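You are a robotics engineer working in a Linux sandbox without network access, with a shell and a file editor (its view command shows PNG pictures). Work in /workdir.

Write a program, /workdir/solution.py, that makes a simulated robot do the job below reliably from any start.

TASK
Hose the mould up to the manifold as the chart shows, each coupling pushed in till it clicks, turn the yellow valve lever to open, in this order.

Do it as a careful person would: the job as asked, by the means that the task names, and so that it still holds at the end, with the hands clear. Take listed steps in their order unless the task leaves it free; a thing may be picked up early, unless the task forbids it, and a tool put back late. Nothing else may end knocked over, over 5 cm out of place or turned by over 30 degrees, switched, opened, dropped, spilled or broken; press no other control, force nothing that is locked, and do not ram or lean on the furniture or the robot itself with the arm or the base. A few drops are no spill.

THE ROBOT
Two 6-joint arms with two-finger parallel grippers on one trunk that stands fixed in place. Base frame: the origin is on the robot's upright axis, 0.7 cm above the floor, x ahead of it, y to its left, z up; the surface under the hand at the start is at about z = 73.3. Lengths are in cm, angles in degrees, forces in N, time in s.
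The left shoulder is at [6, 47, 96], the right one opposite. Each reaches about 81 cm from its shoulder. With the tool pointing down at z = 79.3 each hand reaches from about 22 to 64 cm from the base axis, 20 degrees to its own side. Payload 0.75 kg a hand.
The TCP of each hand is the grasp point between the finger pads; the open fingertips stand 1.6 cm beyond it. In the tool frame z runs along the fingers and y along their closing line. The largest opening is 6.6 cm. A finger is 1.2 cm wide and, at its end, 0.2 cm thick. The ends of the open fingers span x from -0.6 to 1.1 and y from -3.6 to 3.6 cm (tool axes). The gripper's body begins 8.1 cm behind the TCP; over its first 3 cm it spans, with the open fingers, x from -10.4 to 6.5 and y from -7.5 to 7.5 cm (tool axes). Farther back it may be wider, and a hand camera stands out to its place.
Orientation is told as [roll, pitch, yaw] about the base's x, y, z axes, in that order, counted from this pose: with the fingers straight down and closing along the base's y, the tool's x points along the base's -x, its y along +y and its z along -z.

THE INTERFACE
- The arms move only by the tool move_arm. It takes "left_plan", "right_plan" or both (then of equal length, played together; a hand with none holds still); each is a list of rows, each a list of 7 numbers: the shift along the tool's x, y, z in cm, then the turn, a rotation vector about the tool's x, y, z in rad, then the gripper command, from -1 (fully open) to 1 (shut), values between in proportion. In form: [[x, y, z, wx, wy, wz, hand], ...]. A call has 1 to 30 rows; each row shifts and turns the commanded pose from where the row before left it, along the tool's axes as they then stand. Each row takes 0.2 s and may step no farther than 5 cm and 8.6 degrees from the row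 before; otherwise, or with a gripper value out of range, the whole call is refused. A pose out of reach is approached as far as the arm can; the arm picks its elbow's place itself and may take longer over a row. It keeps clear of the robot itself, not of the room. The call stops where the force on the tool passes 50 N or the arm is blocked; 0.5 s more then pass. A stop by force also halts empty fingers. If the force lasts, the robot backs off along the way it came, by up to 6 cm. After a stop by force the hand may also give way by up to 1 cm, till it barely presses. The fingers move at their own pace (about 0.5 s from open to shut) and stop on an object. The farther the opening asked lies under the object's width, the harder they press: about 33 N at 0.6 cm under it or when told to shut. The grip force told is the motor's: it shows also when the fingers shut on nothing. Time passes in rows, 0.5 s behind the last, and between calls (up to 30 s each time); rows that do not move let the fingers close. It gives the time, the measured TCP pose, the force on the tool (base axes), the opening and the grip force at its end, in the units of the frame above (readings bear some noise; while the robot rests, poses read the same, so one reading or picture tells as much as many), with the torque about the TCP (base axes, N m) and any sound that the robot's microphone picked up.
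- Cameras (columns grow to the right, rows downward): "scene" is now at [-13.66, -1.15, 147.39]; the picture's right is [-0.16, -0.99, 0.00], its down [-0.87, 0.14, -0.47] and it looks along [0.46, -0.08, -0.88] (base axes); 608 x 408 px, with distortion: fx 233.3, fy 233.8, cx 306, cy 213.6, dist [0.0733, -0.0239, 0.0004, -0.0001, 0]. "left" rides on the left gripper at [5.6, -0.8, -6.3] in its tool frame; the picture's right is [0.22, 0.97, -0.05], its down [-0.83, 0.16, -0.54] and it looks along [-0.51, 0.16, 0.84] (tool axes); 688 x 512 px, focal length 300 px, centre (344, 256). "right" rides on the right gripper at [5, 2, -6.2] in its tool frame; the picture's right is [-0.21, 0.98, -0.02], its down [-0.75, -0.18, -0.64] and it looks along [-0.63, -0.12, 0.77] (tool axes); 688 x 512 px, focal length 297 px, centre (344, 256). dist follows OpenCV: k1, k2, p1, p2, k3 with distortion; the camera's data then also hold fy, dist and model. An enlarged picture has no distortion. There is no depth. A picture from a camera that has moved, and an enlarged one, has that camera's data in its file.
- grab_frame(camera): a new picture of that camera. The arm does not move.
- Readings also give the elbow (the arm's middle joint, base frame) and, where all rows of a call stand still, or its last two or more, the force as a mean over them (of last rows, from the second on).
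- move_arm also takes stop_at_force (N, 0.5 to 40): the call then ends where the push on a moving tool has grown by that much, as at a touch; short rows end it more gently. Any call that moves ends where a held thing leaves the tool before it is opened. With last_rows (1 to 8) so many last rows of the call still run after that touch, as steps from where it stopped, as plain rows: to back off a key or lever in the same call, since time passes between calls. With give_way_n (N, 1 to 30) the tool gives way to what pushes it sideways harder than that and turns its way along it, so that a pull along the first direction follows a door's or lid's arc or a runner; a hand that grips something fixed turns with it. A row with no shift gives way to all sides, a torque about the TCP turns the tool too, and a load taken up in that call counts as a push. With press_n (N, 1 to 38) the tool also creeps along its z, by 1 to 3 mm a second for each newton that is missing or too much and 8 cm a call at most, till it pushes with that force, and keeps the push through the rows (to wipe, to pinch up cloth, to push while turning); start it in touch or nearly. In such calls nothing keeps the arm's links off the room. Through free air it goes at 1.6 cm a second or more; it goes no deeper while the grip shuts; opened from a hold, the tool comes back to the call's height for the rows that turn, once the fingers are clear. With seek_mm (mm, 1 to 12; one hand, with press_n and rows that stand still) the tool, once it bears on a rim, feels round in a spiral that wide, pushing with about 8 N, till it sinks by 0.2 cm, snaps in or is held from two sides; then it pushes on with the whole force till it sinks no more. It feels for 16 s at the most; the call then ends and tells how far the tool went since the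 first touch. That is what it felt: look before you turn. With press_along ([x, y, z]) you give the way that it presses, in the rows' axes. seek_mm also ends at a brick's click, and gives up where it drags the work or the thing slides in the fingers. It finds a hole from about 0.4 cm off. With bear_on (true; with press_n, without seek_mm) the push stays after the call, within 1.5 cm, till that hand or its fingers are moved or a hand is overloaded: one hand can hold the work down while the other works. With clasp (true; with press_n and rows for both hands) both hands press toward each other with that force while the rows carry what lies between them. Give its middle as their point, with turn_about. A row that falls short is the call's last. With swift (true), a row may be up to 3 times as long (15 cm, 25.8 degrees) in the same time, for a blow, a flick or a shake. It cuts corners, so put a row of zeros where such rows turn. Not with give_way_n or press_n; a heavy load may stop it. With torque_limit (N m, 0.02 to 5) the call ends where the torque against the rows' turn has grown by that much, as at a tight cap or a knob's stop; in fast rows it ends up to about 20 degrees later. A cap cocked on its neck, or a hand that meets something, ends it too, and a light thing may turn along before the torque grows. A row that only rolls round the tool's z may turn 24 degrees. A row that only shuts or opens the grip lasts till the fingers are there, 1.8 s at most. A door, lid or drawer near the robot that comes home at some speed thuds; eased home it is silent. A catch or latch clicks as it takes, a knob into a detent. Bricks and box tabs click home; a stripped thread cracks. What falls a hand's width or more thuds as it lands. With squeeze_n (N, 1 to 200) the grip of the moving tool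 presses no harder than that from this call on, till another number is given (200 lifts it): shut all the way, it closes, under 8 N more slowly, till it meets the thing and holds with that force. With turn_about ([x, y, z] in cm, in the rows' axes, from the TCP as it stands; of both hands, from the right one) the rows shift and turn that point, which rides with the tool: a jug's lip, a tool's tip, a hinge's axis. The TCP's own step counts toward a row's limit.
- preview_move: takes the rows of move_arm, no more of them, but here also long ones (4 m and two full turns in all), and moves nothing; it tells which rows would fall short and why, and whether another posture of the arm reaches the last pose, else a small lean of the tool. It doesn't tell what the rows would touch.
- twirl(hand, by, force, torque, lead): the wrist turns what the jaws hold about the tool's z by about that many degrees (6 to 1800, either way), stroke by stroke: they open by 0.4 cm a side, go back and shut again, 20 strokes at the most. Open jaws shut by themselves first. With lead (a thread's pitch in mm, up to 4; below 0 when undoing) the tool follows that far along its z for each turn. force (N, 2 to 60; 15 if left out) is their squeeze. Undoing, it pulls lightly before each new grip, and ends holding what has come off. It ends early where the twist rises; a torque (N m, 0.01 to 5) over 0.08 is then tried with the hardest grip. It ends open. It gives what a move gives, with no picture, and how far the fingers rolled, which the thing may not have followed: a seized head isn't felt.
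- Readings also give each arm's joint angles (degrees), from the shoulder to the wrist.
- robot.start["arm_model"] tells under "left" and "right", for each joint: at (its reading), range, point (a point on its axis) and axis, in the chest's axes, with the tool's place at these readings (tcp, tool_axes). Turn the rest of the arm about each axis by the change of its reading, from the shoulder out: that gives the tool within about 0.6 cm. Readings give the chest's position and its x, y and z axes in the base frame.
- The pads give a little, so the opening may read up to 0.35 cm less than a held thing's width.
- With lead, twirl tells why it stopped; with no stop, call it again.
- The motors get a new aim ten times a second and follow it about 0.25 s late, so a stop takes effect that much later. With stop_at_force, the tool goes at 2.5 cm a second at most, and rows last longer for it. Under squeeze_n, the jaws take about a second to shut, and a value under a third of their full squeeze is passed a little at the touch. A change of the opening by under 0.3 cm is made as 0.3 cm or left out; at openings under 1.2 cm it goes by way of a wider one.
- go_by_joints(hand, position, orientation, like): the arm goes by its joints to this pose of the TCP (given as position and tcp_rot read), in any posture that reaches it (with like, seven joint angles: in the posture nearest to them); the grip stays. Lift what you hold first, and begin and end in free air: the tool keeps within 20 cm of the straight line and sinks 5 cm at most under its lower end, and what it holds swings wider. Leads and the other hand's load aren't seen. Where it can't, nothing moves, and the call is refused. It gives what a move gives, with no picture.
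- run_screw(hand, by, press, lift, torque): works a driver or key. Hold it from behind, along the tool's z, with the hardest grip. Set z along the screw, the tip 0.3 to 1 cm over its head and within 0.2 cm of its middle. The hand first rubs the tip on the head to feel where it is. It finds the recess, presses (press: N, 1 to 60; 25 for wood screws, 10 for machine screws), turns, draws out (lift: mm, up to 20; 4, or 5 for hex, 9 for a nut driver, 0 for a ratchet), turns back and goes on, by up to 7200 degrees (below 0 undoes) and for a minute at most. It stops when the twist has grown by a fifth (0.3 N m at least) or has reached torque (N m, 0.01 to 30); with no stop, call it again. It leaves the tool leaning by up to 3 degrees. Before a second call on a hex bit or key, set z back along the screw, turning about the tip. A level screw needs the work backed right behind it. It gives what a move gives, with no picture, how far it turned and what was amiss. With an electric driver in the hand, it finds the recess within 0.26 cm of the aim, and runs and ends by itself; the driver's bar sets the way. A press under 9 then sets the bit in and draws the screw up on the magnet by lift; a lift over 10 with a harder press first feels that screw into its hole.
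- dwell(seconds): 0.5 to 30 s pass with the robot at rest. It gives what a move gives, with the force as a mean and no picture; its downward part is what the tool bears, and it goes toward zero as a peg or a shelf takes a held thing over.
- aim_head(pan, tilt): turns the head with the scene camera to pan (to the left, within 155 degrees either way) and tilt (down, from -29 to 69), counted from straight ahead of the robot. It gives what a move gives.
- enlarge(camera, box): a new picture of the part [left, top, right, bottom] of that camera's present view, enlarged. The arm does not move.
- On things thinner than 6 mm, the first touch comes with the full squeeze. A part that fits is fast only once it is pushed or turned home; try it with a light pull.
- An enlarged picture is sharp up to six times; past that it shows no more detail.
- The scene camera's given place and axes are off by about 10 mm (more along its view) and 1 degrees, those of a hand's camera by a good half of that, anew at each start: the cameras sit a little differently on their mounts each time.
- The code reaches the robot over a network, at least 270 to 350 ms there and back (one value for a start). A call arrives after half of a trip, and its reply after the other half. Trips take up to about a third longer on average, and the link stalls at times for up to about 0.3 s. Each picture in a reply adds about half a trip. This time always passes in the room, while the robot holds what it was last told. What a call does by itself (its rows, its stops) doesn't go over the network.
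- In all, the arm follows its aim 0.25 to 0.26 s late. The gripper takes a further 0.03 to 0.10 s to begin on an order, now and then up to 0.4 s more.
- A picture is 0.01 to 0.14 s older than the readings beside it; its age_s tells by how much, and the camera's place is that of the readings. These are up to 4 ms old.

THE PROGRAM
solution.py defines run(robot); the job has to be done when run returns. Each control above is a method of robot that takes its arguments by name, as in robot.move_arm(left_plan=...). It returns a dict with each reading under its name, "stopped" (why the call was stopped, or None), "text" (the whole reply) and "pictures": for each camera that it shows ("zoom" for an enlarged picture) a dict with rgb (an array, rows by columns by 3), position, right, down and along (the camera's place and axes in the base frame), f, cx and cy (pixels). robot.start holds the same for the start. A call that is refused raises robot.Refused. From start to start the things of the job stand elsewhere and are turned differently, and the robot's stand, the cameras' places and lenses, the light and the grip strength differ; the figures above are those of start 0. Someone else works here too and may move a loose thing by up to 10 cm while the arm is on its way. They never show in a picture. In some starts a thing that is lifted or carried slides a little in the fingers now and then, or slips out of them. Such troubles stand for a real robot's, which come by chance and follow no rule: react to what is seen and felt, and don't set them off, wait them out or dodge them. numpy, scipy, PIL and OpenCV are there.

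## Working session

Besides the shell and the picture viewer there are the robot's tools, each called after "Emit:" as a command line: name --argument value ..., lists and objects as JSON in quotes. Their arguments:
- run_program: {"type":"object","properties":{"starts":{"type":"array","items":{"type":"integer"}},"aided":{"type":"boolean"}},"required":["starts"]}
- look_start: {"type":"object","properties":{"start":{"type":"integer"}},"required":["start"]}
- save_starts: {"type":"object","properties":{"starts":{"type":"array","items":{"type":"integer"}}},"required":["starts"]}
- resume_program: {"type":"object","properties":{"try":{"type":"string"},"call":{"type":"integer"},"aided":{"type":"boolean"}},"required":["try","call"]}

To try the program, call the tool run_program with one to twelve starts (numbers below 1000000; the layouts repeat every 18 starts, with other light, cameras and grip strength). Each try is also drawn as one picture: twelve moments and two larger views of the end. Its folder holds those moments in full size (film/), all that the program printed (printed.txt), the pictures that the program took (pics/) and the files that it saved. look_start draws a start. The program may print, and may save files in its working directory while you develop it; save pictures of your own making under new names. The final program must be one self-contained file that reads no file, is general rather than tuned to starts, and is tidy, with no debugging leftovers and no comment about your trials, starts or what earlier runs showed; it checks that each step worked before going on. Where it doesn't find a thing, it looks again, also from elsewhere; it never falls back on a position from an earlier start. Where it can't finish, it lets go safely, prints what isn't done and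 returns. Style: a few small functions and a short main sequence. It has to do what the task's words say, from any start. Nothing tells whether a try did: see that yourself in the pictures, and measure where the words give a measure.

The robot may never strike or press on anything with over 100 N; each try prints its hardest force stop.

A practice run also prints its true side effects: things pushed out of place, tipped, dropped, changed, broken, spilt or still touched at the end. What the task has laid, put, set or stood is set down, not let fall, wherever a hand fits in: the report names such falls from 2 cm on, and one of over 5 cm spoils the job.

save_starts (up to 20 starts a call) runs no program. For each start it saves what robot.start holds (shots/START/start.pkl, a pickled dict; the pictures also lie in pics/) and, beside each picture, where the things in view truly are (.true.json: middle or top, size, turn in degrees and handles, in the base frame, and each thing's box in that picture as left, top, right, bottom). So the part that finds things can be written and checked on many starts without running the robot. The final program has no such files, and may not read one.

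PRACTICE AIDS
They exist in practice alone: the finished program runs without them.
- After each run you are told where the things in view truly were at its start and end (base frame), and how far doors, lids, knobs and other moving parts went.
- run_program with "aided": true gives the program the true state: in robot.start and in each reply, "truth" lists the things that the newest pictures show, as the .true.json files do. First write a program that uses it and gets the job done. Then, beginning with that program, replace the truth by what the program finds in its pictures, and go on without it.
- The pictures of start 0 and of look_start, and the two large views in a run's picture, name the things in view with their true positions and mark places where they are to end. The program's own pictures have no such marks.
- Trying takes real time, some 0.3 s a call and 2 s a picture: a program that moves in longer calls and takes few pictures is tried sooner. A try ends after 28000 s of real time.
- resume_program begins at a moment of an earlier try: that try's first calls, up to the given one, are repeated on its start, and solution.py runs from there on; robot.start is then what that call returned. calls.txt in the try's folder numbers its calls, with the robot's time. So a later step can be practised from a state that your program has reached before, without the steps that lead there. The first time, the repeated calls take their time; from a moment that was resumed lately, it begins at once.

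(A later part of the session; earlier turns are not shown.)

```bash
cd /workdir; cat src/d_find* src/e_arm* src/f_bench*
```

```text
# ---------------------------------------------------------------- finding things

BENCH_MIDDLE = np.array([52.0, 0, 79])


def blur(image, sigma):
    return cv2.GaussianBlur(image.astype(np.float32), (0, 0), sigma)


def look_map(view, look, sigma):
    """How much each part of the picture has that look, up to 1."""
    brightness = view.rgb.max(-1)
    if look == "light":
        level = np.log(view.rgb.min(-1) + 40)
        return np.clip((blur(level, sigma) - blur(level, 4 * sigma)) * 4, -0.3, 1)
    if look == "ring":
        return np.interp(look_map(view, "brass", sigma), [0, 0.15, 0.45, 0.7], [0, 1, 1, 0])
    if look == "dark":
        return blur(brightness < 0.62 * np.percentile(brightness, 75), sigma)
    match = has_colour(blur(view.rgb, 0.7), look)
    if look == "black":
        around = ndimage.grey_closing(blur(view.rgb[..., 1], sigma), int(25 * sigma) + 1)
        match = match * np.interp((blur(brightness, sigma) + 5) / (around + 5), [0.4, 0.85], [1, 0])
    return blur(match, sigma)


def grid(*spans):
    """All combinations of steps; a span is (half width, step)."""
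    ticks = [np.arange(-round(half / step), round(half / step) + 1) * step for half, step in spans]
    return np.stack(np.meshgrid(*ticks, indexing="ij"), -1).reshape(-1, len(spans))


def search(view, spots, maps, places, yaws):
    """The level pose, out of these places and yaws, where the spots look most as they should."""
    best = -np.inf, None
    for yaw in yaws:
        score = np.zeros(len(places))
        turn = frame(yaw=yaw)
        for point, look, weight in spots:
            pixels = np.rint(view.project(places + place(turn, point))).astype(int)
            shown = view.shows(pixels, 0)
            score[shown] += weight * maps[look][pixels[shown, 1], pixels[shown, 0]]
        if score.max() > best[0]:
            best = score.max(), frame(places[score.argmax()], yaw=yaw)
    return best


def coarse_pose(view, shape, places, yaws, grain=0.5):
    sigma = grain * view.scale(places.mean(0))
    maps = {look: look_map(view, look, sigma) for look in {spot[1] for spot in shape.spots}}
    return search(view, shape.spots, maps, places, yaws)[1]


def find_block(view, name, guess, span, tilt):
    """The pose of the mould or manifold near `guess`, or None."""
    shape = SHAPES[name]
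    places = guess[:3, 3] + grid((span, 0.4), (span, 0.4), (span, 1)) @ view.pose[:3, :3].T
    pose = coarse_pose(view, shape, places, heading(guess) + np.arange(-9, 10, 3))
    outline = shape.outline
    if unit(place(inv(pose), view.pose[:3, 3]))[0] > -0.25:
        outline = Outline(*(field[outline.points[:, 0] > 0.1] for field in outline))
    pose, hits = fit(view, pose, outline, 0.6, (3, 3, 3, tilt, tilt, 6))
    return pose if hits.mean() > 0.42 else None


def find_block_anywhere(view, name):
    places = BENCH_MIDDLE + grid((28, 0.7), (45, 0.7), (0, 1))
    for _ in range(3):
        guess = coarse_pose(view, SHAPES[name], places, range(-115, 116, 5), grain=0.6)
        pose = find_block(view, name, guess, 1, 1)
        if pose is not None:
            return pose
        places = places[norm(places - guess[:3, 3], axis=1) > 4]
    return None


def find_camera_mount(view):
    """The true pose of a hand's camera, given a view of its open fingers in the hand's frame."""
    shape = SHAPES["fingers"]
    places = grid((1.4, 0.1), (1.4, 0.1), (2.6, 0.2)) @ view.pose[:3, :3].T
    pose = coarse_pose(view, shape, places, [0], grain=0.08)
    pose, hits = fit(view, pose, shape.outline, 0.25, (2, 2, 2, 0.4, 0.4, 0.4))
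    return inv(pose) @ view.pose if hits.mean() > 0.8 else None


def read_chart(view):
    """The ports of each hose, from the colour of the line under each of the chart's dots."""
    brass = has_colour(blur(view.rgb, 0.7), "brass")
    _, _, stats, dots = cv2.connectedComponentsWithStats(brass.astype(np.uint8))
    width, height, area = stats[:, 2:].T
    dots = dots[(area > 12) & (area > 0.6 * width * height) & (width < 2 * height) & (width < 40)]
    dots = dots[np.argsort(dots[:, 0])]
    for first, last in combinations(dots, 2):
        along = last - first
        down = along[::-1] * [-1, 1]
        u, v = np.array([along, down]) @ (dots - first).T / (along @ along)
        row = dots[(abs(v) < 0.012) & (abs(u - 0.5) < 0.51)]
        if len(row) != len(PORTS):
            continue
        chart = {"blue": [], "black": [], "red": []}
        for port, dot in zip(PORTS, row):
            rgb = view.sample(dot + 0.06 * down + np.linspace(-0.04, 0.04, 41)[:, None] * along)
            ink = rgb[rgb.min(1).argmin()]
            chart[next((c for c in ("red", "blue") if has_colour(ink, c)), "black")].append(port)
        if all(len(ports) == 2 for ports in chart.values()):
            return chart
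    return None


def blobs(mask, least):
    _, _, stats, middles = cv2.connectedComponentsWithStats(mask.astype(np.uint8))
    return middles[1:][stats[1:, 4] >= least]


def middle_line(points, start):
    """The longest line through these points near `start`, in order from there to its far end."""
    near = KDTree(points).query_ball_point(np.unique(np.round(points), axis=0), 1.2)
    points = np.array([points[rows].mean(0) for rows in near if len(rows) > 12] or [start])
    gaps = norm(points[:, None] - points, axis=2)
    along = dijkstra(gaps ** 1.5 * (gaps < 5))
    far = norm(points - start, axis=1)
    along = along[np.argmax(np.isfinite(along) @ np.maximum(40 - far, 1) - far)]
    return points[np.argsort(along)[:np.isfinite(along).sum()]]


def fit_coupling(view, colour, guesses, reach, slack):
    """The best fit from these guesses: the share of its outline that shows, and its pose."""
    best = -1, None
    for guess in guesses:
        if best[0] < 0.75:
            pose, hits = fit(view, guess, partial(coupling_outline, colour), reach, slack)
            coloured = has_colour(view.sample(view.project(place(pose, SLEEVE))), colour)
            score = hits.sum() / max(len(hits), 55) * (coloured.mean() > 0.3)
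            if score > best[0] + 0.08:
                best = score, pose
    return best


def find_couplings(view, colour, height, leeway):
    """The couplings of that colour that lie about level near that height, the clearest first."""
    spots = [(point, colour, 1 / 9) for point in SLEEVE]
    spots += [((0, y, 0), colour, -0.15) for y in (-1.5, 1.5)]
    spots += [((x, 0, z), "brass", 0.35) for x, z in ((1.55, 0.75), (2.2, 0.3), (2.7, 0.1))]
    spots += [((-1.9, 0, 0.55), colour, -0.2), ((-3, 0, 0), colour, 0.2), ((0, 0, 0), "brass", -1)]
    eye = view.pose[:3, 3]
    scale = view.f / (1.25 * (eye[2] - height))
    maps = {look: look_map(view, look, 0.12 * scale) for look in (colour, "brass")}
    tips = view.on_level(blobs(maps["brass"] > 0.4, 0.1 * scale ** 2), height)
    found = []
    for tip in tips[norm(tips - eye, axis=1) < 2.4 * (eye[2] - height)]:
        places = tip + grid((3, 0.25), (3, 0.25), (0, 1))
        score, pose = search(view, spots, maps, places, range(0, 360, 12))
        if score > 1:
            guesses = [pose @ frame((0, -yaw / 25, 0), yaw=yaw) for yaw in (0, -12, 12, -24, 24)]
            score, pose = fit_coupling(view, colour, guesses, 0.4, (5, 5, leeway, 0.1, 15, 20))
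            filled = view.sample(view.project(place(pose, SLEEVE)), maps[colour]).mean()
            if score > 0.6 and filled > 0.4:
                found.append((score, pose))
    found = [pose for _, pose in sorted(found, key=itemgetter(0), reverse=True)]
    return [pose for i, pose in enumerate(found)
            if all(norm(pose[:3, 3] - other[:3, 3]) > 1.5 for other in found[:i])]
# ---------------------------------------------------------------- the arms

OPEN = 6.6
BODY = 18.5  # the robot's own front
# Corners of the hand's rail and bracket, and of its camera in the camera's frame.
PALM = [*product((-2.8, 2.8), (-7.5, -5, -2, 2, 5, 7.5), [8.1]),
        *product((6.5, 10.4), (-2.2, 2.2), [9.6])]
CAMERA = list(product((-1, 1), (-1, 1), (-2, 0)))
JOINT_RANGES = np.array([[-120, -40, 18, -85, 10, -168], [120, 78.5, 152, 85, 120, 168]])
STIFFNESS = np.array([7000, 30000, 30000, 7500, 15000, 1000])  # of the joints, N cm a radian
SLACK = np.radians([0.4, 2.2, 1.4, 0.8, 1.2, 0.8])  # what a joint's command loses in turning back
MOST_LAG = np.radians(6.7)  # a joint that lags much more counts as blocked


def about_y(angle):
    c, s = np.cos(angle), np.sin(angle)
    return np.array([[c, 0, s], [0, 1, 0], [-s, 0, c]])


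def about_z(angle):
    c, s = np.cos(angle), np.sin(angle)
    return np.array([[c, -s, 0], [s, c, 0], [0, 0, 1]])


class Arm:
    """One arm. Its hand's frame lies at the TCP: x away from the camera, z up the fingers."""

    def __init__(self, robot, side):
        self.robot, self.side, self.reply = robot, side, robot.start
        model = robot.start["arm_model"][side]
        points = np.array(model["point"])
        self.shoulder = points[1] + robot.start["chest position"]
        self.links = norm(np.diff([points[1], points[3], points[5], model["tcp"]], axis=0), axis=1)
        self.home = frame((27, np.sign(self.shoulder[1]) * 52, 108))
        self.offsets = np.zeros(6)  # true joint angles less the motors' angles
        self.aim, self.jaws = self.pose(), OPEN
        self.given_mount = inv(self.aim) @ View(robot.start["pictures"][side]).pose
        self.mount = self.given_mount
        self.lead = np.zeros(6)  # how far the command has to run ahead of the hand
        self.sounds = []

    def __getitem__(self, reading):
        return self.reply[f"{self.side}_{reading}"]

    def angles(self):
        return self.joints(frame(self["position"], *self["tcp_rot"])) + self.offsets

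    def pose(self):
        return self.pose_at(self.angles())

    def joints(self, pose):
        """The joint angles for that pose, or for the nearest one that the arm stretches to."""
        upper, fore, hand = self.links
        wrist = pose[:3, 3] + hand * pose[:3, 2] - self.shoulder
        bend = (wrist @ wrist - upper ** 2 - fore ** 2) / (2 * upper * fore)
        elbow = np.arccos(np.clip(bend, -1, np.cos(np.radians(JOINT_RANGES[0, 2] - 1))))
        shoulder = np.arccos(unit(wrist)[2]) - np.angle(upper + fore * np.exp(1j * elbow))
        waist = np.arctan2(wrist[1], wrist[0])
        rest = (about_z(waist) @ about_y(shoulder + elbow)).T @ pose[:3, :3] * [-1, 1, -1]
        way = np.copysign(1, rest[0, 2])
        return np.array([waist, shoulder, elbow, np.arctan2(way * rest[1, 2], way * rest[0, 2]),
                         way * np.arccos(rest[2, 2]),
                         np.arctan2(way * rest[2, 1], -way * rest[2, 0])])

    def pose_at(self, joints):
        upper = about_z(joints[0]) @ about_y(joints[1])
        fore = upper @ about_y(joints[2])
        hand = fore @ about_z(joints[3]) @ about_y(joints[4]) @ about_z(joints[5])
        pose = np.eye(4)
        pose[:3, :3] = hand * [-1, 1, -1]
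        pose[:3, 3] = self.shoulder + self.links @ [upper[:, 2], fore[:, 2], hand[:, 2]]
        return pose

    def spare(self, pose):
        """Degrees left before a joint leaves its useful range; below 0 out of reach."""
        return np.min((np.degrees(self.joints(pose)) - JOINT_RANGES) * [[1], [-1]])

    def corners(self, width):
        """Points on the outside of the hand at that opening, in the hand's frame."""
        fingers = finger(width, 1, range(8)) + finger(width, -1, range(8))
        return np.r_[fingers, PALM, place(self.mount, CAMERA)]

    def within_reach(self, pose):
        ahead = max(0, BODY - place(pose, self.corners(0))[:, 0].min())
        return self.pose_at(self.joints(frame((ahead, 0, 0)) @ pose))

    def path(self, start, goal, count):
        """Poses along the straight line, turned as the joints would turn them."""
        poses = [self.pose_at(joints)
                 for joints in np.linspace(self.joints(start), self.joints(goal), count + 1)]
        for pose, position in zip(poses, np.linspace(start[:3, 3], goal[:3, 3], count + 1)):
            pose[:3, 3] = position
        return [start, *map(self.within_reach, poses[1:])]

    def move(self, *poses, step=3.0, rest=1):
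        """Lead the commanded pose through these poses, by so many cm a row."""
        rows = []
        for pose in poses:
            pose = self.pose_at(self.joints(pose) - self.offsets)
            sizes = norm(steps(self.path(self.aim, pose, 8)).reshape(-1, 2, 3), axis=2) * [8, 190]
            path = self.path(self.aim, pose, int(sizes.max() / step) + 1)
            rows += list(steps(path))
            self.aim = path[-1]
        rows = [[*map(float, row * np.tile([-1, 1, -1], 2)), float(1 - 2 * self.jaws / OPEN)]
                for row in rows + [np.zeros(6)] * rest]
        for i in range(0, len(rows), 30):
            self.reply = self.robot.move_arm(**{f"{self.side}_plan": rows[i:i + 30]})
            if self.reply.get("heard"):
                self.sounds.append(self.reply["heard"])
                note('heard', self.reply["heard"])  #DEV
            self.check_arrival()

    def check_arrival(self):
        if self.reply["stopped"] or "out of reach" in self.reply["text"]:
            note('STOP', [v for k, v in self.reply.items() if k == 'stopped' or 'reach' in k])  #DEV
            self.aim = frame(self["position"], *self["tcp_rot"])
            raise Stopped(f"the {self.side} arm was stopped")

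    def swing(self, pose):
        """Go by the joints. This also sets the commanded pose anew."""
        self.reply = self.robot.go_by_joints(
            hand=self.side, position=pose[:3, 3].tolist(),
            orientation=Rotation.from_matrix(pose[:3, :3]).as_euler("xyz", degrees=True).tolist(),
            like=np.degrees(np.insert(self.joints(pose), 2, 0)).tolist())
        self.aim = pose
        self.check_arrival()

    def go_home(self):
        """Leave the head camera's view."""
        self.swing(self.home)

    def ease(self, *poses, learn=0.0):
        """Glide through near poses, and learn that share of the miss at the last. Gives the miss.

        The joints stick and jump in small moves, but trail an even move always alike.
        """
        self.move(*(pose @ twist(self.lead) for pose in poses), step=0.6)
        miss = untwist(inv(poses[-1]) @ self.pose())
        self.lead = self.lead - learn * miss
        return miss

    def press(self, pose, point, force, step=0.6):
        """Command the joints so far past `pose` that the hand exerts that force at `point`."""
        joints = self.joints(pose @ twist(self.lead))
        local = place(inv(self.pose_at(joints)), point)
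        levers = [(place(self.pose_at(joints + d), local) - point) * 1e4 for d in 1e-4 * np.eye(6)]
        ahead = joints + levers @ force / STIFFNESS - self.angles()
        self.move(self.pose_at(self.angles() + ahead.clip(-MOST_LAG, MOST_LAG)), step=step)

    def grip(self, width):
        self.jaws = width
        self.move()

    def look(self, point=None, width=None):
        """The camera's view, or its enlarged view of so many cm around a point."""
        camera = self.pose() @ self.mount
        view = take_view(self.robot, self.side, camera, point, width)
        view.pose = camera
        for side in (-1, 1):
            if self.jaws or side * self.mount[1, 3] > self["opening"] / 2:
                view.hide(place(self.pose(), finger(self["opening"], side, (0, 5))))
        return view


def take_view(robot, name, camera=None, point=None, width=None):
    if point is None:
        return View(robot.grab_frame(camera=name)["pictures"][name])
    lens = View(robot.start["pictures"][name])
    lens.pose = camera
    half = lens.size / 2 * np.clip(width * lens.scale(point) / lens.size[0], 1 / 6, 0.95)
    middle = np.clip(lens.project(point), half, lens.size - half)
    box = [int(edge) for edge in np.r_[middle - half, middle + half]]
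    return View(robot.enlarge(camera=name, box=box)["pictures"]["zoom"])


# ---------------------------------------------------------------- the bench

class Bench:
    """What is known of the work, in one frame that both arms and the head camera share."""

    def __init__(self, robot):
        self.robot = robot
        self.arms = [Arm(robot, "left"), Arm(robot, "right")]
        self.blocks, self.hoses, self.chart, self.plugged = {}, {}, None, set()
        self.head, self.head_fix = None, np.eye(4)

    def aim_head(self, pan, tilt):
        self.robot.aim_head(pan=pan, tilt=tilt)
        self.head = take_view(self.robot, "scene").pose

    def look(self, point, width):
        camera = self.head @ self.head_fix
        view = take_view(self.robot, "scene", camera, np.asarray(point, float), width)
        view.pose = camera
        return view

    def port(self, name):
        block, y = PORTS[name]
        return self.blocks[block] @ frame((0, y, 0))

    def colour(self, name):
        return next(colour for colour, names in self.chart.items() if name in names)

    def anchors(self, colour):
        """Where that hose leaves the ports that it is plugged into."""
        return [place(self.port(name), EXIT) for name in self.chart[colour] if name in self.plugged]

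    def top(self):
        return self.blocks["manifold"][2, 3] - PORT_HEIGHT


def first_found(what, attempts):
    for found in attempts:
        if found is not None:
            return found
    raise Failed(f"{what} was not found")


def overviews(bench):
    for pan, tilt, y, width in ((-4, 52, 5, 125), (15, 45, 25, 90), (-10, 48, -10, 90), (0, 50, 0, 150)):
        bench.aim_head(pan, tilt)
        yield bench.look(BENCH_MIDDLE + (3, y, 0), width)


def finger_views(arm):
    for yaw in (0, 25, -25, 50, -50):
        arm.move(frame((32, arm.home[1, 3] * 0.55, 100), yaw=yaw), rest=2)
        view = take_view(arm.robot, arm.side)
        view.pose = arm.given_mount
        yield view


def viewpoints(arm, block, count):
    """Widely different poses, well above the work, from which the hand sees a block's ports."""
    poses = []
    for yaw, tilt, roll, far in product((0, -20, 20, -40, 40), (32, 22, 0), (0, -20, 20), (27, 34)):
        down = np.radians(tilt + 42 if tilt else 40)
        sight = arm.mount[:3, 3] * (1, -2 if tilt == 0 else 0, 1) + far * np.array([np.cos(down), 0, -np.sin(down)])
        pose = frame(block[:3, 3], roll, -tilt, heading(block) + yaw) @ frame(-sight)
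        if arm.spare(pose) > 5 and pose[2, 3] > block[2, 3] + 10 and 28 < pose[0, 3] < 56:
            poses.append(pose)
    chosen = poses[:1]
    while 0 < len(chosen) < min(count, len(poses)):
        chosen.append(max(poses, key=lambda p: min(norm(p[:3, :3] - q[:3, :3]) for q in chosen)))
    return sorted(chosen, key=heading)


def solve_offsets(bench, sightings):
    """Fit the arms' joint offsets and the blocks' level poses to what the hands have seen."""
    seen = dict(bench.blocks)

    def misfit(x):
        for arm, offsets in zip(bench.arms, x[:12].reshape(2, 6)):
            arm.offsets = np.radians(offsets)
        for (name, pose), step in zip(seen.items(), x[12:].reshape(2, 4)):
            bench.blocks[name] = frame(pose[:3, 3] + step[:3], yaw=heading(pose) + step[3])
        errors = [untwist(inv(bench.blocks[name]) @ arm.pose_at(angles + arm.offsets) @ relative)
                  for arm, angles, name, relative in sightings]
        misfit.e = np.array(errors)  #DEV
        return np.r_[np.ravel(errors / np.repeat([0.12, 0.01], 3)),
                     x / np.r_[[0.7, 0.7, 0.7, 3, 3, 3] * 2, [5] * 8]]

    misfit(least_squares(misfit, np.zeros(20), loss="soft_l1", f_scale=2).x)
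    note('calib', len(sightings), np.sqrt((misfit.e**2).mean(0))*[1,1,1,57,57,57], *[np.degrees(a.offsets) for a in bench.arms], *bench.blocks.values())  #DEV
    return seen


def align_head(bench, view, seen):
    """Correct the head camera's pose so that it sees the blocks where the hands do."""
    def pixels(blocks):
        return np.ravel(np.concatenate([view.project(place(blocks[name], SHAPES[name].outline.points[::9]))
                                        for name in seen]))

    def misfit(step):
        view.pose = bench.head @ twist(step)
        return np.r_[(pixels(bench.blocks) - wanted) / 0.5, step / np.repeat([1.5, 0.015], 3)]

    view.pose = bench.head
    wanted = pixels(seen)
    bench.head_fix = twist(least_squares(misfit, np.zeros(6)).x)
    note('head', bench.head_fix)  #DEV


def survey(bench):
    """Read the chart, find the blocks, and calibrate cameras and arms on them."""
    for arm in bench.arms:
        arm.mount = first_found("a finger", map(find_camera_mount, finger_views(arm)))
        arm.go_home()
    bench.chart = first_found("the chart", map(read_chart, overviews(bench)))
    for view in overviews(bench):
        bench.blocks = {name: find_block_anywhere(view, name) for name in ("manifold", "mould")}
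        if all(pose is not None for pose in bench.blocks.values()):
            break
    else:
        raise Failed("the mould or the manifold was not found")
    sightings = []
    for arm in bench.arms:
        for name, block in bench.blocks.items():
            for pose in viewpoints(arm, block, 4):
                arm.move(pose, rest=3)
                found = find_block(arm.look(block[:3, 3], 36), name, block, 5, 8)
                note('sight', arm.side, name, arm.pose(), found)  #DEV
                if found is not None:
                    sightings.append((arm, arm.angles(), name, inv(arm.pose()) @ found))
        arm.move(raised(arm.pose(), 8), rest=0)
        arm.go_home()
        if sum(sighting[0] is arm for sighting in sightings) < 2:
            raise Failed(f"the {arm.side} hand does not see the ports")
    align_head(bench, view, solve_offsets(bench, sightings))
```

```bash
cd /workdir; cat src/g_plan* src/z_main*
```

```text
# ---------------------------------------------------------------- room and reach

# Poses of a coupling in the hand, by how far the hand leans back over the hose.
GRIPS = {tilt: frame((-0.4, 0, -0.85), pitch=tilt) for tilt in range(-2, 29, 6)}
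STRADDLE = 3.3  # the opening that passes over a sleeve
# Each block as boxes between two corners: body and top plate; body, valve stem and shut lever.
SOLIDS = {"mould": [((0, -11.5, -6), (14, 11.5, 2.1)), ((2.8, -13, -6), (15, 13, 4.7))],
          "manifold": [((0, -6.2, -6), (5.5, 6.2, 2.3)), ((1.9, -4, 0), (3.5, 0, 4.2)),
                       ((2, -1.1, 0), (3.4, 4.5, 5.3))]}

Way = namedtuple("Way", "comfort arm grip")


def clearances(bench, points):
    """How far these points are from the blocks and the plugged couplings."""
    solids = [(bench.blocks[name], *box, 0) for name in SOLIDS for box in SOLIDS[name]]
    solids += [(bench.port(name), (-6, 0, 0), (0, 0, 0), SLEEVE_RADIUS) for name in bench.plugged]
    least = np.inf
    for pose, low, high, rounding in solids:
        local = place(inv(pose), points)
        least = np.minimum(least, norm(local - np.clip(local, low, high), axis=-1) - rounding)
    return least


def comfort(bench, arm, pose):
    """Up to 1 where the hand has room and reach to spare, below 0 where it can't go."""
    points = place(pose, arm.corners(STRADDLE))
    room = min(clearances(bench, points).min(), points[:, 0].min() - BODY)
    return min(arm.spare(pose) / 25, 2.5 * (room - 0.2), 1)


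def stand_off(bench, name):
    """How far before that port the tip's run-up begins."""
    return 3 if clearances(bench, place(bench.port(name), (-8.5, 0, 0))) > 0.3 else 1.4


def best_roll(bench, arm, grip, name):
    """The comfort of plugging with this grip, and the sideways lean that gives it."""
    def worst(roll):
        return min(comfort(bench, arm, bench.port(name) @ frame((-back, 0, 0), roll) @ inv(grip))
                   for back in backs) * (1 - abs(roll) / 100)

    backs = COLLAR, TIP + stand_off(bench, name)
    return max((worst(roll), roll) for roll in range(-36, 37, 6))


def plugging_ways(bench, name):
    """The comfort, arm and grip of the better ways to reach that port."""
    ways = [Way(best_roll(bench, arm, grip, name)[0] * (1 - abs(tilt - 16) / 40), arm, grip)
            for arm, (tilt, grip) in product(bench.arms, GRIPS.items())]
    least = max(0, 0.35 * max(way.comfort for way in ways))
    if not least:
        raise Failed(f"no hand can get at port {name}")
    return [way for way in ways if way.comfort > least]


def carrying_ways(bench):
    return [Way(1 - abs(tilt - 22) / 40, arm, grip)
            for arm, (tilt, grip) in product(bench.arms, GRIPS.items())]


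def best_way(bench, ways, *ends):
    """The best of these ways for a hand that also has to reach a coupling at these poses."""
    def rated(way):
        rest = min(comfort(bench, way.arm, end @ inv(way.grip)) for end in ends)
        return way._replace(comfort=min(way.comfort, 2 * rest))

    return max(map(rated, ways), key=itemgetter(0), default=Way(-1, None, None))


def room_at(bench, colour, places, above=0):
    """How far fingers that come down on these places stay from the blocks and the other hoses."""
    others = np.concatenate([points for other, points in bench.hoses.items() if other != colour])
    others = others[others[:, 2] > bench.top() + above]
    flare = np.interp(others[:, 2] - bench.top(), [1, 4], [0, 2])
    gaps = norm((places[..., None, :] - others) * FLAT, axis=-1) - flare
    return np.minimum(gaps.min(-1, initial=np.inf), clearances(bench, places) - 1)


def free_spot(bench, name, end):
    """The way to carry that end to a free spot from where a hand gets on to its port; the spot."""
    def merit(spot):
        room = room_at(bench, colour, place(spot, [(-3, 0, 0), (0, 0, 0), (2, 0, 0)])).min()
        return (6 * min(room, 4) - norm(spot[:3, 3] - place(port, (-16, 0, 0)))
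                - 0.7 * norm(spot[:3, 3] - end[:3, 3]))

    colour, port, onward = bench.colour(name), bench.port(name), plugging_ways(bench, name)
    places = (45, 0, bench.top() + SLEEVE_RADIUS) + grid((18, 1.5), (45, 1.5), (0, 1))
    for anchor in bench.anchors(colour):
        places = places[norm(places - anchor, axis=1) < max(norm(place(port, EXIT) - anchor), 24)]
    spots = [frame(point, yaw=np.clip(heading(pointing(point, point - end[:3, 3])), -most, most))
             for point in places for most in (20, 50)]
    for least, spot in product((0.3, 0.05), sorted(spots, key=merit, reverse=True)[:700]):
        if best_way(bench, onward, spot).comfort > least * max(way.comfort for way in onward):
            way = best_way(bench, carrying_ways(bench), end, spot)
            if way.comfort > 0.05:
                return way, spot
    raise Failed("no hand can bring the coupling to a free spot")


def best_tug(bench, colour, end):
    """The way to draw the end at that place into the open, and the hose's poses in that pull."""
    own, tugs = bench.hoses[colour], []
    pulls = np.concatenate([circle(0, far, "", axes=(0, 1), count=12).points for far in (6, 10)])
    for point in own[(own[:, 2] < bench.top() + 2) & (distance(own, end) > 4)][::2]:
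        near = own[distance(own, point) < 2]
        axis = np.linalg.svd(near - near.mean(0))[2][0] * FLAT
        point = np.r_[point[:2], bench.top() + 0.7]
        goals, leash = point + pulls, norm(end - point)
        merits = (8 * min(room_at(bench, colour, point), 3.5) - leash - 0.3 * norm(pulls, axis=1)
                  + 4 * room_at(bench, colour, np.linspace(point[None], goals, 5)).min(0).clip(0, 3)
                  + 6 * room_at(bench, colour, goals + leash * unit(end - goals)).clip(0, 5))
        draws = distance(goals, end) > leash + 3
        for anchor in bench.anchors(colour):
            draws &= distance(goals, anchor) < norm(point - anchor) + 1
        tugs += [(merit, pointing(point, way), pointing(goal, way))
                 for merit, goal in zip(merits[draws], goals[draws]) for way in (axis, -axis)]
    for _, *poses in sorted(tugs, key=itemgetter(0), reverse=True):
        way = best_way(bench, carrying_ways(bench), *poses)
        if way.comfort > 0.2:
            return way, *poses
    raise Failed(f"no hand can get at the {colour} hose")


def route(bench, arm, colour, goal):
    """Poses that lead a held coupling round the blocks, and round or else over hanging hoses."""
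    def lifted(pose, height):
        return raised(pose, bench.top() + height - pose[2, 3])

    def room(poses):
        points = np.concatenate([place(pose, body) for pose in poses])
        return clearances(bench, points).min() if min(map(arm.spare, poses)) > -4 else -1

    def cost(poses):
        places = np.array([pose[:3, 3] for pose in poses])
        low = places[0, 2] < bench.top() + PORT_HEIGHT
        gaps = distance(np.linspace(places[::2], places[1:2], 12) * FLAT, loops * FLAT)
        crossing = gaps.min() < min(5, 0.9 * gaps[0].min())
        for anchor in bench.anchors(colour):
            first, middle, last = distance(places, anchor)
            crossing += 3.0 * (middle > max(first, 24 if low else last) + 1)
        return (norm(places[1] - midway[:3, 3]) * (1 if low else 3)
                + crossing * (200 if low else 40))

    start, body = arm.pose(), np.r_[arm.corners(2), [(2.6, 0, -2), (-3, 0, -1), (0, 0, -1.8)]]
    loops = np.reshape([point for other, points in bench.hoses.items() for point in points
                        if len(bench.anchors(other)) == 2], (-1, 3))
    midway = lifted(arm.path(start, goal, 2)[1], 9.3)
    routes = [(lifted(start, z), lifted(frame(aside) @ midway, z), lifted(goal, max(z, 9.3)))
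              for z in (3.5, 9.3, 11.5, 14.5) for aside in grid((18, 3), (18, 3), (0, 1))]
    for first, via, last in sorted(routes, key=cost):
        needed = np.clip(0.8 * room([first, last]), 0.8, 2.5)
        if room([via]) > needed < room(arm.path(first, via, 8) + arm.path(via, last, 8)):
            note('route', first[:3, 3], via[:3, 3], last[:3, 3], cost((first, via, last)))  #DEV
            return first, via, last
    raise Failed("there is no way round the blocks")


# ---------------------------------------------------------------- the job

def run(robot):
    bench = Bench(robot)
    try:
        survey(bench)
        hose_up(bench)
        open_valve(bench)
    except (Failed, robot.Refused) as why:
        for arm in bench.arms:
            with suppress(Failed, robot.Refused):
                withdraw(bench, arm)
        print(f"Not done, the valve is not open: {why}.")
```

```bash
cd /workdir; cat src/h_work*
```

```text
# ---------------------------------------------------------------- finding the couplings

def head_views(bench):
    middle = np.mean([place(bench.port(name), (-10, 0, -PORT_HEIGHT)) for name in PORTS], axis=0)
    for point, width in (middle, 66), ((45, -32, middle[2]), 62), ((45, 28, middle[2]), 62), (middle, 40):
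        yield bench.look(point, width)


def hand_views(bench):
    for x, y in product((32, 44), (-10, 10, -30, 30)):
        arm = bench.arms[y < 0]
        arm.jaws = OPEN
        with suppress(Stopped):
            arm.move(frame((x, y, bench.top() + 22), pitch=20), rest=2)
        view = arm.look()
        arm.go_home()
        yield view


def loose_ends(bench, colour, views):
    """The couplings of that hose that are not plugged in."""
    ports = [name for name in bench.chart[colour] if name in bench.plugged]
    known = [place(bench.port(name), (-COLLAR, 0, 0)) for name in ports]
    ends = []
    for view in views:
        for end in find_couplings(view, colour, bench.top() + SLEEVE_RADIUS, 1):
            ray = unit(end[:3, 3] - view.pose[:3, 3])
            if all(norm(np.cross(ray, point - end[:3, 3])) > 1.7 for point in known):
                known.append(end[:3, 3])
                ends.append(end)
        if len(known) >= 2:
            break
    note('ends', colour, *ends, *truths(colour))  #DEV
    return ends[:2 - len(ports)]


def inspect(bench):
    """See where the blocks stand and what is in their ports. Gives the unlatched couplings."""
    unlatched = {}
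    for block, pose in bench.blocks.items():
        view = bench.look(place(pose, (-1, 0, 0)), 30)
        seen, hits = fit(view, pose, SHAPES[block].outline, 0.6, (0.5, 0.5, 0.2, 0.1, 0.1, 1))
        note('block', block, inv(pose) @ seen, hits.mean())  #DEV
        if hits.mean() < 0.17:
            moved = find_block_anywhere(bench.look(pose[:3, 3], 70), block)
            bench.blocks[block] = pose if moved is None else raised(moved, (pose - moved)[2, 3])
            continue
        for name in (name for name in PORTS if PORTS[name][0] == block):
            port = seen @ inv(pose) @ bench.port(name)
            view.hide(place(port, (0.5, 0, 0) + grid((0.8, 0.8), (0.7, 0.7), (0.6, 0.6))))
            guesses = [port @ frame((-COLLAR - out, 0, 0)) for out in (0, 0.6)]
            score, end = fit_coupling(view, bench.colour(name), guesses, 0.3,
                                      (1, 0.2, 0.03, 0.1, 1, 3))
            note('in', name, score, inv(port) @ end @ frame((TIP, 0, 0)))  #DEV
            if score < 0.34 or (inv(port) @ end)[0, 3] < -COLLAR - 0.6:
                if name in bench.plugged: note('LOST', name)  #DEV
                bench.plugged.discard(name)
            if score >= 0.38 and name not in bench.plugged:
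                unlatched[name] = bench.port(name) @ inv(port) @ end
    return unlatched


def trace_hoses(bench):
    """Points along each hose, which sinks from the ports that hold it toward the bench."""
    view = bench.look((40, bench.blocks["manifold"][1, 3] - 13, bench.top()), 100)
    for name, boxes in SOLIDS.items():
        for low, high in boxes:
            corners = list(product(*zip(np.subtract(low, 0.7), np.add(high, 0.7))))
            view.hide(place(bench.blocks[name], corners))
    wide = int(2.5 * view.scale(BENCH_MIDDLE))
    for colour in bench.chart:
        mask = (look_map(view, colour, 0.8) > 0.55) & (view.hidden == 0)
        mask &= ~ndimage.binary_opening(mask, np.ones((wide, wide)))
        pixels, anchors = np.argwhere(mask)[:, ::-1], bench.anchors(colour)
        points = view.on_level(pixels, bench.top() + 0.5)
        for _ in range(2 * len(anchors)):
            height = np.interp(distance(points, anchors), [2, 18],
                               [PORT_HEIGHT, 2.5 * len(anchors) - 2])
            points = view.on_level(pixels, bench.top() + height[:, None])
        bench.hoses[colour] = middle_line(points, [*anchors, (30, 0, bench.top())][0])


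def find_end_below(arm, colour, end):
    view = arm.look()
    found = (pose for lift in (0, 1.8, 3.6)
             for pose in find_couplings(view, colour, end[2, 3] + lift, 4)
             if norm(pose[:3, 3] - end[:3, 3]) < 5 and pose[:3, 0] @ end[:3, 0] > 0.7)
    around = (end @ frame(shift) for shift in sorted(grid((0.7, 0.7), (0.6, 0.6), (0, 1)), key=norm))
    return refit(view, colour, chain(around, found), 0.5)


def refit(view, colour, guesses, reach, slack=(1.5, 1.5, 1.5, 0.1, 10, 10)):
    score, pose = fit_coupling(view, colour, guesses, reach, slack)
    note('refit', score)  #DEV
    if score < 0.3:
        raise Failed(f"the {colour} coupling is not where it was seen")
    return pose


# ---------------------------------------------------------------- picking up and laying down

def withdraw(bench, arm):
    """Let go, draw the fingers off and take the hand away; open wider where they stick."""
    joints = arm.angles()
    for width in (4, 5, OPEN, OPEN):
        joints[1] -= SLACK[1]
        with suppress(Stopped):
            if arm.jaws < width:
                arm.grip(width)
        with suppress(Stopped):
            clear = arm.pose_at(joints) @ frame((0, 0, 3))
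            arm.move(arm.pose_at(joints), clear, step=0.8, rest=0)
            arm.move(raised(clear, max(0, bench.top() + 22 - clear[2, 3])), step=2, rest=0)
            return arm.go_home()
    raise Failed(f"the {arm.side} hand is caught")


def clear_hands(bench):
    for arm in bench.arms:
        if arm.aim is not arm.home:
            withdraw(bench, arm)


def hover(bench, arm, pose, width):
    arm.jaws, arm.lead = width, np.zeros(6)
    arm.move(raised(pose, max(0, bench.top() + 20 - pose[2, 3])), pose, rest=2)


def pick(bench, arm, colour, end, grip):
    """Take a coupling by its sleeve, looking again at each stage of the way down."""
    def above(height, along=0):
        lift = max(0, bench.top() + SLEEVE_RADIUS - 0.2 - end[2, 3])
        level = raised(pointing(end[:3, 3], end[:3, 0]), lift)
        return level @ frame((along, 0, 0)) @ inv(grip) @ frame((0, 0, height))

    hover(bench, arm, above(9, -1.5), 5)
    end = find_end_below(arm, colour, end)
    for height in (5.5, 2.8):
        note('pick', end)  #DEV
        arm.ease(above(height), learn=1)
        end = refit(arm.look(), colour, [end], 0.7)
    arm.grip(STRADDLE)
    for attempt in range(5):
        miss = arm.ease(above(0), learn=0.5)
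        note('down', end, miss, arm['wrist_force'])  #DEV
        if np.all(abs(miss[:3]) < np.add((0.4, 0.5, 0.4), 0.07 * attempt)):
            arm.grip(0)
            break
        arm.ease(above(1.5))
        if miss[2] > 1:
            break
    note('opening', arm['opening'])  #DEV
    if not 1.4 < arm["opening"] < 1.9:
        raise Failed(f"the {colour} coupling was not gripped")


def carry(bench, arm, colour, goal):
    arm.move(*route(bench, arm, colour, goal), goal, step=2, rest=2)
    if arm["opening"] < 1.4:
        raise Failed("the coupling slipped out of the fingers")


def lay_down(bench, arm, colour, spot, grip):
    goal = raised(spot, max(0, bench.top() + SLEEVE_RADIUS - spot[2, 3])) @ inv(grip)
    carry(bench, arm, colour, raised(goal, 4))
    arm.lead = np.zeros(6)
    arm.ease(raised(goal, 2), learn=1)
    arm.ease(raised(goal, 0.7))
    note('laid', inv(goal) @ arm.pose(), arm['wrist_force'])  #DEV


# ---------------------------------------------------------------- plugging in

def sight(bench, arm, name, grip, reach):
    """Measure the held coupling and its port in one picture. Gives the grip."""
    block = PORTS[name][0]
    held = arm.pose() @ frame(grip[:3, 3] * (1, 0, 1), pitch=np.degrees(-np.arcsin(grip[2, 0])))
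    view = arm.look(place(held, (1.5, 0, 0)), 12)
    guesses = (held @ frame((x, 0, z), pitch=pitch)
               for pitch, z, x in product((0, -12, 12), (0, -0.4, 0.4), (0, -0.6, 0.6)))
    held = refit(view, bench.colour(name), guesses, reach, (1.5, 0.1, 1.5, 0.1, 10, 1))
    pose, hits = fit(view, bench.blocks[block], SHAPES[block].outline, reach,
                     (reach, reach, reach, 0.3, 0.3, 0.3))
    note('sight', inv(arm.pose()) @ held, pose, hits.sum())  #DEV
    if hits.sum() >= 20:
        bench.blocks[block] = pose
    elif reach > 0.5 and hits.sum() < 10:
        raise Failed(f"port {name} is not where it was seen")
    return inv(arm.pose()) @ held


def tip_in(bench, arm, name, grip):
    """The place of the held coupling's tip in its port's frame."""
    return place(inv(bench.port(name)) @ arm.pose() @ grip, (TIP, 0, 0))


def at_port(bench, name, roll, grip, depth, aside=0):
    return bench.port(name) @ frame((depth - TIP, 0, 0), roll) @ frame((0, aside, 0)) @ inv(grip)


def run_up(bench, arm, name, roll, grip, depth, learn=0.0):
    """Run the tip to that depth, from so far back that all joints slide on the way."""
    start, mouth, goal = (at_port(bench, name, roll, grip, x)
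                          for x in (-stand_off(bench, name), 0, depth))
    slack = SLACK * np.sign(arm.joints(mouth) - arm.joints(start))
    arm.move(arm.pose_at(arm.joints(start @ twist(arm.lead)) - slack), step=1.2, rest=0)
    arm.ease(start, goal, learn=learn)
    note('run', depth, inv(bench.port(name)) @ arm.pose() @ grip @ frame((TIP, 0, 0)), arm['wrist_force'])  #DEV


def enter(bench, arm, name, grip):
    """Rehearse the run-up till it is true, then run the tip into the bore. Gives the grip."""
    roll = best_roll(bench, arm, grip, name)[1]
    carry(bench, arm, bench.colour(name),
          at_port(bench, name, roll, grip, -stand_off(bench, name), 0.5 * arm.mount[1, 3]))
    grip = sight(bench, arm, name, grip, 0.6)
    arm.lead = np.zeros(6)
    for attempt in range(14):
        run_up(bench, arm, name, roll, grip, -0.6 if attempt else -1, max(1 / (1 + attempt), 0.4))
        grip = sight(bench, arm, name, grip, 0.25)
        if attempt and norm(tip_in(bench, arm, name, grip)[1:]) < 0.22:
            arm.sounds.clear()
            run_up(bench, arm, name, roll, grip, 0.9)
            depth, *aside = tip_in(bench, arm, name, grip)
            if depth > 0.28 + 0.4 * norm(aside):
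                return grip
    raise Failed(f"the coupling does not go into port {name}")


def push_home(bench, arm, name, grip):
    """Push along the bore, ever harder, till the coupling clicks; then ease off."""
    port = bench.port(name)
    start, entered = arm.pose(), tip_in(bench, arm, name, grip)[0]
    for force in range(8, 73, 4):
        advance = (tip_in(bench, arm, name, grip)[0] - entered) * port[:3, 0]
        with suppress(Stopped):
            arm.press(frame(advance) @ start, port[:3, 3], force * port[:3, 0])
        note('push', force, inv(port) @ arm.pose() @ grip @ frame((TIP, 0, 0)), arm['wrist_force'])  #DEV
        astray = norm(tip_in(bench, arm, name, grip) - (1.1, 0, 0)) > 1
        if "snap" in arm.sounds or astray or arm.reply["stopped"] or norm(arm["wrist_force"]) > 45:
            break
    with suppress(Stopped):
        arm.move(arm.pose(), step=1)
    if "snap" not in arm.sounds:
        raise Failed(f"the coupling did not click in port {name}")
    bench.plugged.add(name)


def plug(bench, name, end):
    """Bring a loose end to its port; lay it back where that fails."""
    _, arm, grip = best_way(bench, plugging_ways(bench, name), end)
    pick(bench, arm, bench.colour(name), end, grip)
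    try:
        grip = enter(bench, arm, name, grip)
        push_home(bench, arm, name, grip)
    except Failed:
        arm.move(arm.pose() @ grip @ frame((-2.5, 0, 0)) @ inv(grip), step=0.6)
        if arm["opening"] > 0.5 and tip_in(bench, arm, name, grip)[0] < 0:
            lay_down(bench, arm, bench.colour(name), end, grip)
        raise


def push_again(bench, name, end):
    """Take a new grip on a coupling that sticks in its port unlatched."""
    _, arm, grip = best_way(bench, carrying_ways(bench), end)
    pick(bench, arm, bench.colour(name), end, grip)
    arm.sounds.clear()
    push_home(bench, arm, name, grip)


def shift(bench, name, end):
    """Move the end that is meant for that port to a better spot on the bench."""
    (_, arm, grip), spot = free_spot(bench, name, end)
    note('SHIFT', bench.colour(name), name, arm.side, grip, end, spot)  #DEV
    pick(bench, arm, bench.colour(name), end, grip)
    lay_down(bench, arm, bench.colour(name), spot, grip)


def tug(bench, name, end):
    """Draw an end that the fingers can't get at into the open, by its hose."""
    (_, arm, grip), hold, goal = best_tug(bench, bench.colour(name), end[:3, 3])
    note('SHIFT', bench.colour(name), 'TUG', arm.side, grip, end, hold, goal)  #DEV
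    hover(bench, arm, hold @ inv(grip) @ frame((0, 0, 9)), 4)
    arm.ease(hold @ inv(grip) @ frame((0, 0, 4)), learn=1)
    arm.ease(hold @ inv(grip))
    arm.grip(0)
    note('opening', arm['opening'])  #DEV
    for pose in raised(hold, 1.5), raised(goal, 1.2):
        arm.ease(pose @ inv(grip))


def next_step(bench, name, past):
    """The step that brings an end on toward that port after these past ones, and that end."""
    def drawbacks(end):
        return (best_way(bench, carrying_ways(bench), end).comfort < 0.05,
                room_at(bench, colour, end[:3, 3], above=1.5) < 1.3,
                best_way(bench, ways, end).comfort < 0.05,
                norm(end[:3, 3] - place(bench.port(name), (-12, 0, 0))))

    colour, ways = bench.colour(name), plugging_ways(bench, name)
    trace_hoses(bench)
    ends = (loose_ends(bench, colour, head_views(bench))
            or loose_ends(bench, colour, hand_views(bench) if len(past) % 4 == 2 else []))
    if not ends:
        return tug, frame(bench.hoses[colour][-1])
    end = sorted(ends, key=drawbacks)[past.count(Failed) // 3 % len(ends)]
    unreachable, covered, too_far, _ = drawbacks(end)
    way = best_way(bench, ways, end)  #DEV
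    note('PLAN', colour, name, way.arm and way.arm.side, way.comfort, way.grip, drawbacks(end))  #DEV
    if unreachable or (covered and past[-3:] != [tug] * 3) or past[-2:] == [Failed] * 2:
        return tug, end
    return shift if too_far else plug, end


def hose_up(bench, patience=10):
    """Plug in the hose that stays on the mould from the right, then the others from the left."""
    def turn(name):
        across = any(PORTS[port][0] == "manifold" for port in bench.chart[bench.colour(name)])
        return list(PORTS).index(name) * (1 if across else -1)

    past = {name: [] for name in PORTS}
    while True:
        snapshot(bench)  #DEV
        unlatched = inspect(bench)
        waiting = sorted((name for name in PORTS if name not in bench.plugged), key=turn)
        if not waiting:
            return
        name = waiting[0]
        if len(past[name]) == patience:
            raise Failed(f"no hose is in port {', '.join(waiting)}")
        try:
            if name in unlatched:
                step, end = push_again, unlatched[name]
            else:
                step, end = next_step(bench, name, past[name])
            step(bench, name, end)
        except Failed as why:
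            print(f"Port {name}: {why}.")
            note('FAILED', str(why)[:60])  #DEV
            step = Failed
        past[name].append(step)
        clear_hands(bench)


# ---------------------------------------------------------------- the valve

PIVOT = frame((2.7, -3.2, 4.7))  # of the lever, on the manifold; open, the lever points along x
FINGERTIP = np.array([0, 0, -1.4])


def lever_angle(bench):
    """How far the lever is from open."""
    pivot = bench.blocks["manifold"] @ PIVOT
    view = bench.look(pivot[:3, 3], 30)
    spots = [(point, "brass", 1 / 9) for point in (5, 0, 0) + grid((1.5, 1.5), (0.5, 0.5), (0, 1))]
    maps = {"brass": look_map(view, "brass", 0.3 * view.scale(pivot[:3, 3]))}
    score, lever = search(view, spots, maps, pivot[None, :3, 3], heading(pivot) + np.arange(-9, 99))
    note('lever', score, heading(inv(pivot) @ lever))  #DEV
    if score < 0.6:
        raise Failed("the lever was not found")
    return heading(inv(pivot) @ lever)


def push_lever(bench, arm, angle):
    """Lead the shut fingers round behind the lever to its stop, pushing harder where they lag."""
    def behind(angle):
        tip = place(pivot @ frame(yaw=angle), (6.3, 0, -0.9))
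        return frame(tip, 0, -42, heading(pointing(tip, tip - arm.shoulder))) @ frame(-FINGERTIP)

    pivot = bench.blocks["manifold"] @ PIVOT
    arm.jaws, arm.lead, force = 0, np.zeros(6), 0
    angle += 18
    arm.move(raised(behind(angle + 25), 10), raised(behind(angle + 25), 1.5), rest=0)
    arm.ease(raised(behind(angle + 10), 1), learn=1)
    arm.ease(behind(angle), learn=0.5)
    for _ in range(60):
        stride = np.clip(angle / 2 - 3, 2, 5)
        goal, onward = behind(angle - stride), -(pivot @ frame(yaw=angle))[:3, 1]
        arm.press(goal, place(goal, FINGERTIP), force * onward, step=0.2)
        tip = place(inv(pivot) @ arm.pose(), FINGERTIP)
        gain = angle - heading(pointing(tip, tip))
        note('turn', angle - gain, force, norm(tip[:2]), tip[2], arm['wrist_force'])  #DEV
        angle, force = angle - gain, max(force + 0.7 * stride - gain, 0)
        if angle < 3 or force > 50 or norm(arm["wrist_force"]) > (38 if angle < 10 else 47):
            break
    arm.ease(behind(angle + 15))


def open_valve(bench):
    arm = bench.arms[0]
    for _ in range(8):
        angle = lever_angle(bench)
        if angle < 3.5:
            return
        with suppress(Stopped):
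            push_lever(bench, arm, angle)
        with suppress(Stopped):
            arm.move(arm.pose() @ frame((0, 0, 4)), step=1)
        withdraw(bench, arm)
    raise Failed("the lever does not turn")
```

```bash
cd /workdir; cat devwrap.py su.py ns.py cl.py sub.py; python su.py 42
```

```text
import pickle as _pk
class _Spy:
    def __init__(s,r): s._r=r; s.start=r.start; s.Refused=r.Refused; s.log=[]; s.last=r.start; s.n=0; s.truth=r.start.get('truth')
    def __getattr__(s,name):
        f=getattr(s._r,name)
        def g(**k):
            r=f(**k); s.n+=1
            slim=lambda d:{a:b for a,b in d.items() if a not in('pictures','arm_model')}
            if 'time' in r: s.last=r
            if r.get('pictures'): s.truth=r.get('truth'); s.log.append((k['camera'],'pic',k,{**slim(s.last),'truth':s.truth,'n':s.n}))
            else: s.log.append((name,'call',k,{**slim(r),'n':s.n}))
            return r
        return g
_run=run
def run(robot):
    global SPY
    SPY=_Spy(robot); np.set_printoptions(precision=2,suppress=True,linewidth=200)
    try: _run(SPY)
    finally:
        _pk.dump(SPY.log,open('log.pkl','wb')); _pk.dump(_notes,open('notes.pkl','wb'))
        open('notes.txt','w').write('\n'.join(' '.join(' '.join(str(six(x) if getattr(x,'shape',0)==(4,4) else round(x,2) if isinstance(x,float) else x).split()) for x in n) for n in _notes)+'\n')
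_notes=[]
def six(T): return np.r_[T[:3,3],Rotation.from_matrix(T[:3,:3]).as_euler('xyz',degrees=True)]
def note(*a): _notes.append((SPY.n,*a))
def truths(colour): return [(t['centre'],t['yaw']+90,t.get('tilt')) for t in SPY.truth or [] if t['name']==colour+' coupling']
def snapshot(b):
    keep=lambda o:{k:v for k,v in vars(o).items() if k not in('robot','reply','arms')}
    _pk.dump((keep(b),[keep(a) for a in b.arms],{k:{**{x:y for x,y in p.items() if x!='rgb'},'shape':np.shape(p['rgb'])} for k,p in SPY.start['pictures'].items()},SPY.n),open(f'state{SPY.n}.pkl','wb')); note('SNAP')
def restored(robot):
    if '_STATE' not in globals(): return None
    import base64
    B,A,P,SPY.n=_pk.loads(base64.b64decode(_STATE)); robot.start={**robot.start,'pictures':{k:{**p,'rgb':np.zeros(p['shape'],np.uint8)} for k,p in P.items()}}
    b=Bench(robot); vars(b).update(B)
    for a,d in zip(b.arms,A): vars(a).update(d)
    return b
# su.py run... : the steps of each run; details only where something stands out
from dev import *
np.set_printoptions(precision=1)
for k in sys.argv[1:]:
  for run in sorted(glob.glob(f'/workdir/runs/{int(k.split(".")[0]):03d}_'+('start'+k.split('.')[1] if '.' in k else '*'))):
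    N=pickle.load(open(run+'/notes.pkl','rb')); S=[i for i,n in enumerate(N) if n[1]=='SNAP']; out=[]
    for a,b in zip(S,S[1:]+[len(N)]):
        G={}
        for n in N[a:b]: G.setdefault(n[1],[]).append(n[2:])
        if 'SHIFT' in G: x=G['SHIFT'][0]; s=('TUG' if x[1]=='TUG' else 'shift')+f' {x[0]} {x[2][0]}'; g=x[3]
        elif 'PLAN' in G: x=G['PLAN'][0]; s=f'{x[1][:3]} {x[2][0]}{x[3]:.1f}'; g=x[4]
        elif 'lever' in G: s='lever '+str([round(x[1]) for x in G['lever']]); g=None
        elif 'FAILED' in G or 'push' in G: s='?'; g=None
        else: continue
        s=f'@{N[a][0]} {s}'+(f' t{six(g)[4]:.0f}' if g is not None else '')
        if len(G.get('down',[]))>2: s+=f" dn{len(G['down'])} {G['down'][-1][1][:3]}"
        if 'opening' in G and not 1.6<G['opening'][0][0]<1.72: s+=f" op{G['opening'][0][0]}"
        if 'sight' in G and min(x[2] for x in G['sight'])<32: s+=f" h{min(x[2] for x in G['sight'])}"
        if len(G.get('run',[]))>5: R=[x for x in G['run'] if x[0]>0]; s+=f" runs{len(G['run'])}/{len(R)}"
        if 'push' in G: s+=f" F{G['push'][-1][0]}"
        if 'LOST' in G: s+=' LOST'+G['LOST'][0][0]
        if 'STOP' in G: s+=' STOP'*len(G['STOP'])
        if 'FAILED' in G: s+=' FAIL '+G['FAILED'][0][0][-24:]
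        out.append(' '.join(s.split()))
    print(run[14:],' | '.join(out))
# nt.py run [from to] : notes
from dev import *
run=runpath(sys.argv[1])
a,b=(int(sys.argv[2]),int(sys.argv[3])) if len(sys.argv)>3 else (0,1e9)
keys=sys.argv[4].split(',') if len(sys.argv)>4 else None
for n in pickle.load(open(run+'/notes.pkl','rb')):
    if a<=n[0]<=b and (keys is None or n[1] in keys): print(' '.join(' '.join(str(six(x) if getattr(x,'shape',0)==(4,4) else round(x,2) if isinstance(x,float) else x).split()) for x in n)[:220])
# cl.py run from to side : calls
from dev import *
run=runpath(sys.argv[1]); h={'l':'left','r':'right'}[sys.argv[4]]
for l in pickle.load(open(run+'/log.pkl','rb')):
    r=l[3]
    if int(sys.argv[2])<=r['n']<=int(sys.argv[3]) and l[1]=='call' and 'time' in r: print(r['n'],l[0][:4],len(l[2].get(h+'_plan',[])),r[h+'_position'],r[h+'_tcp_rot'],r[h+'_wrist_force'],r[h+'_opening'],[round(x) for x in r[h+'_joint angles']],(r['stopped'] or '')[:60])
def sub(f,a,b):
    f='/workdir/src/'+[x for x in __import__('os').listdir('/workdir/src') if x.startswith(f+'_')][0]
    s=open(f).read(); assert s.count(a)==1,(f,a,s.count(a)); open(f,'w').write(s.replace(a,b))
def subdef(f,name,new):
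    """replace a top-level function"""
    import re
    f='/workdir/src/'+[x for x in __import__('os').listdir('/workdir/src') if x.startswith(f+'_')][0]
    s=open(f).read(); m=re.search(r'^def '+name+r'\(.*?(?=\n\n\n|\n*\Z)',s,re.S|re.M); assert m,name
    open(f,'w').write(s[:m.start()]+new.strip('\n')+s[m.end():] if new else s[:m.start()]+s[m.end()+3:])
042_start17 @343 1 r0.3 t16 STOP STOP FAIL he right arm was stopped | @372 ? FAIL can get at the blue hose | @379 ? FAIL can get at the blue hose | @410 ? FAIL can get at the blue hose | @417 ? FAIL can get at the blue hose | @424 ? FAIL can get at the blue hose
```

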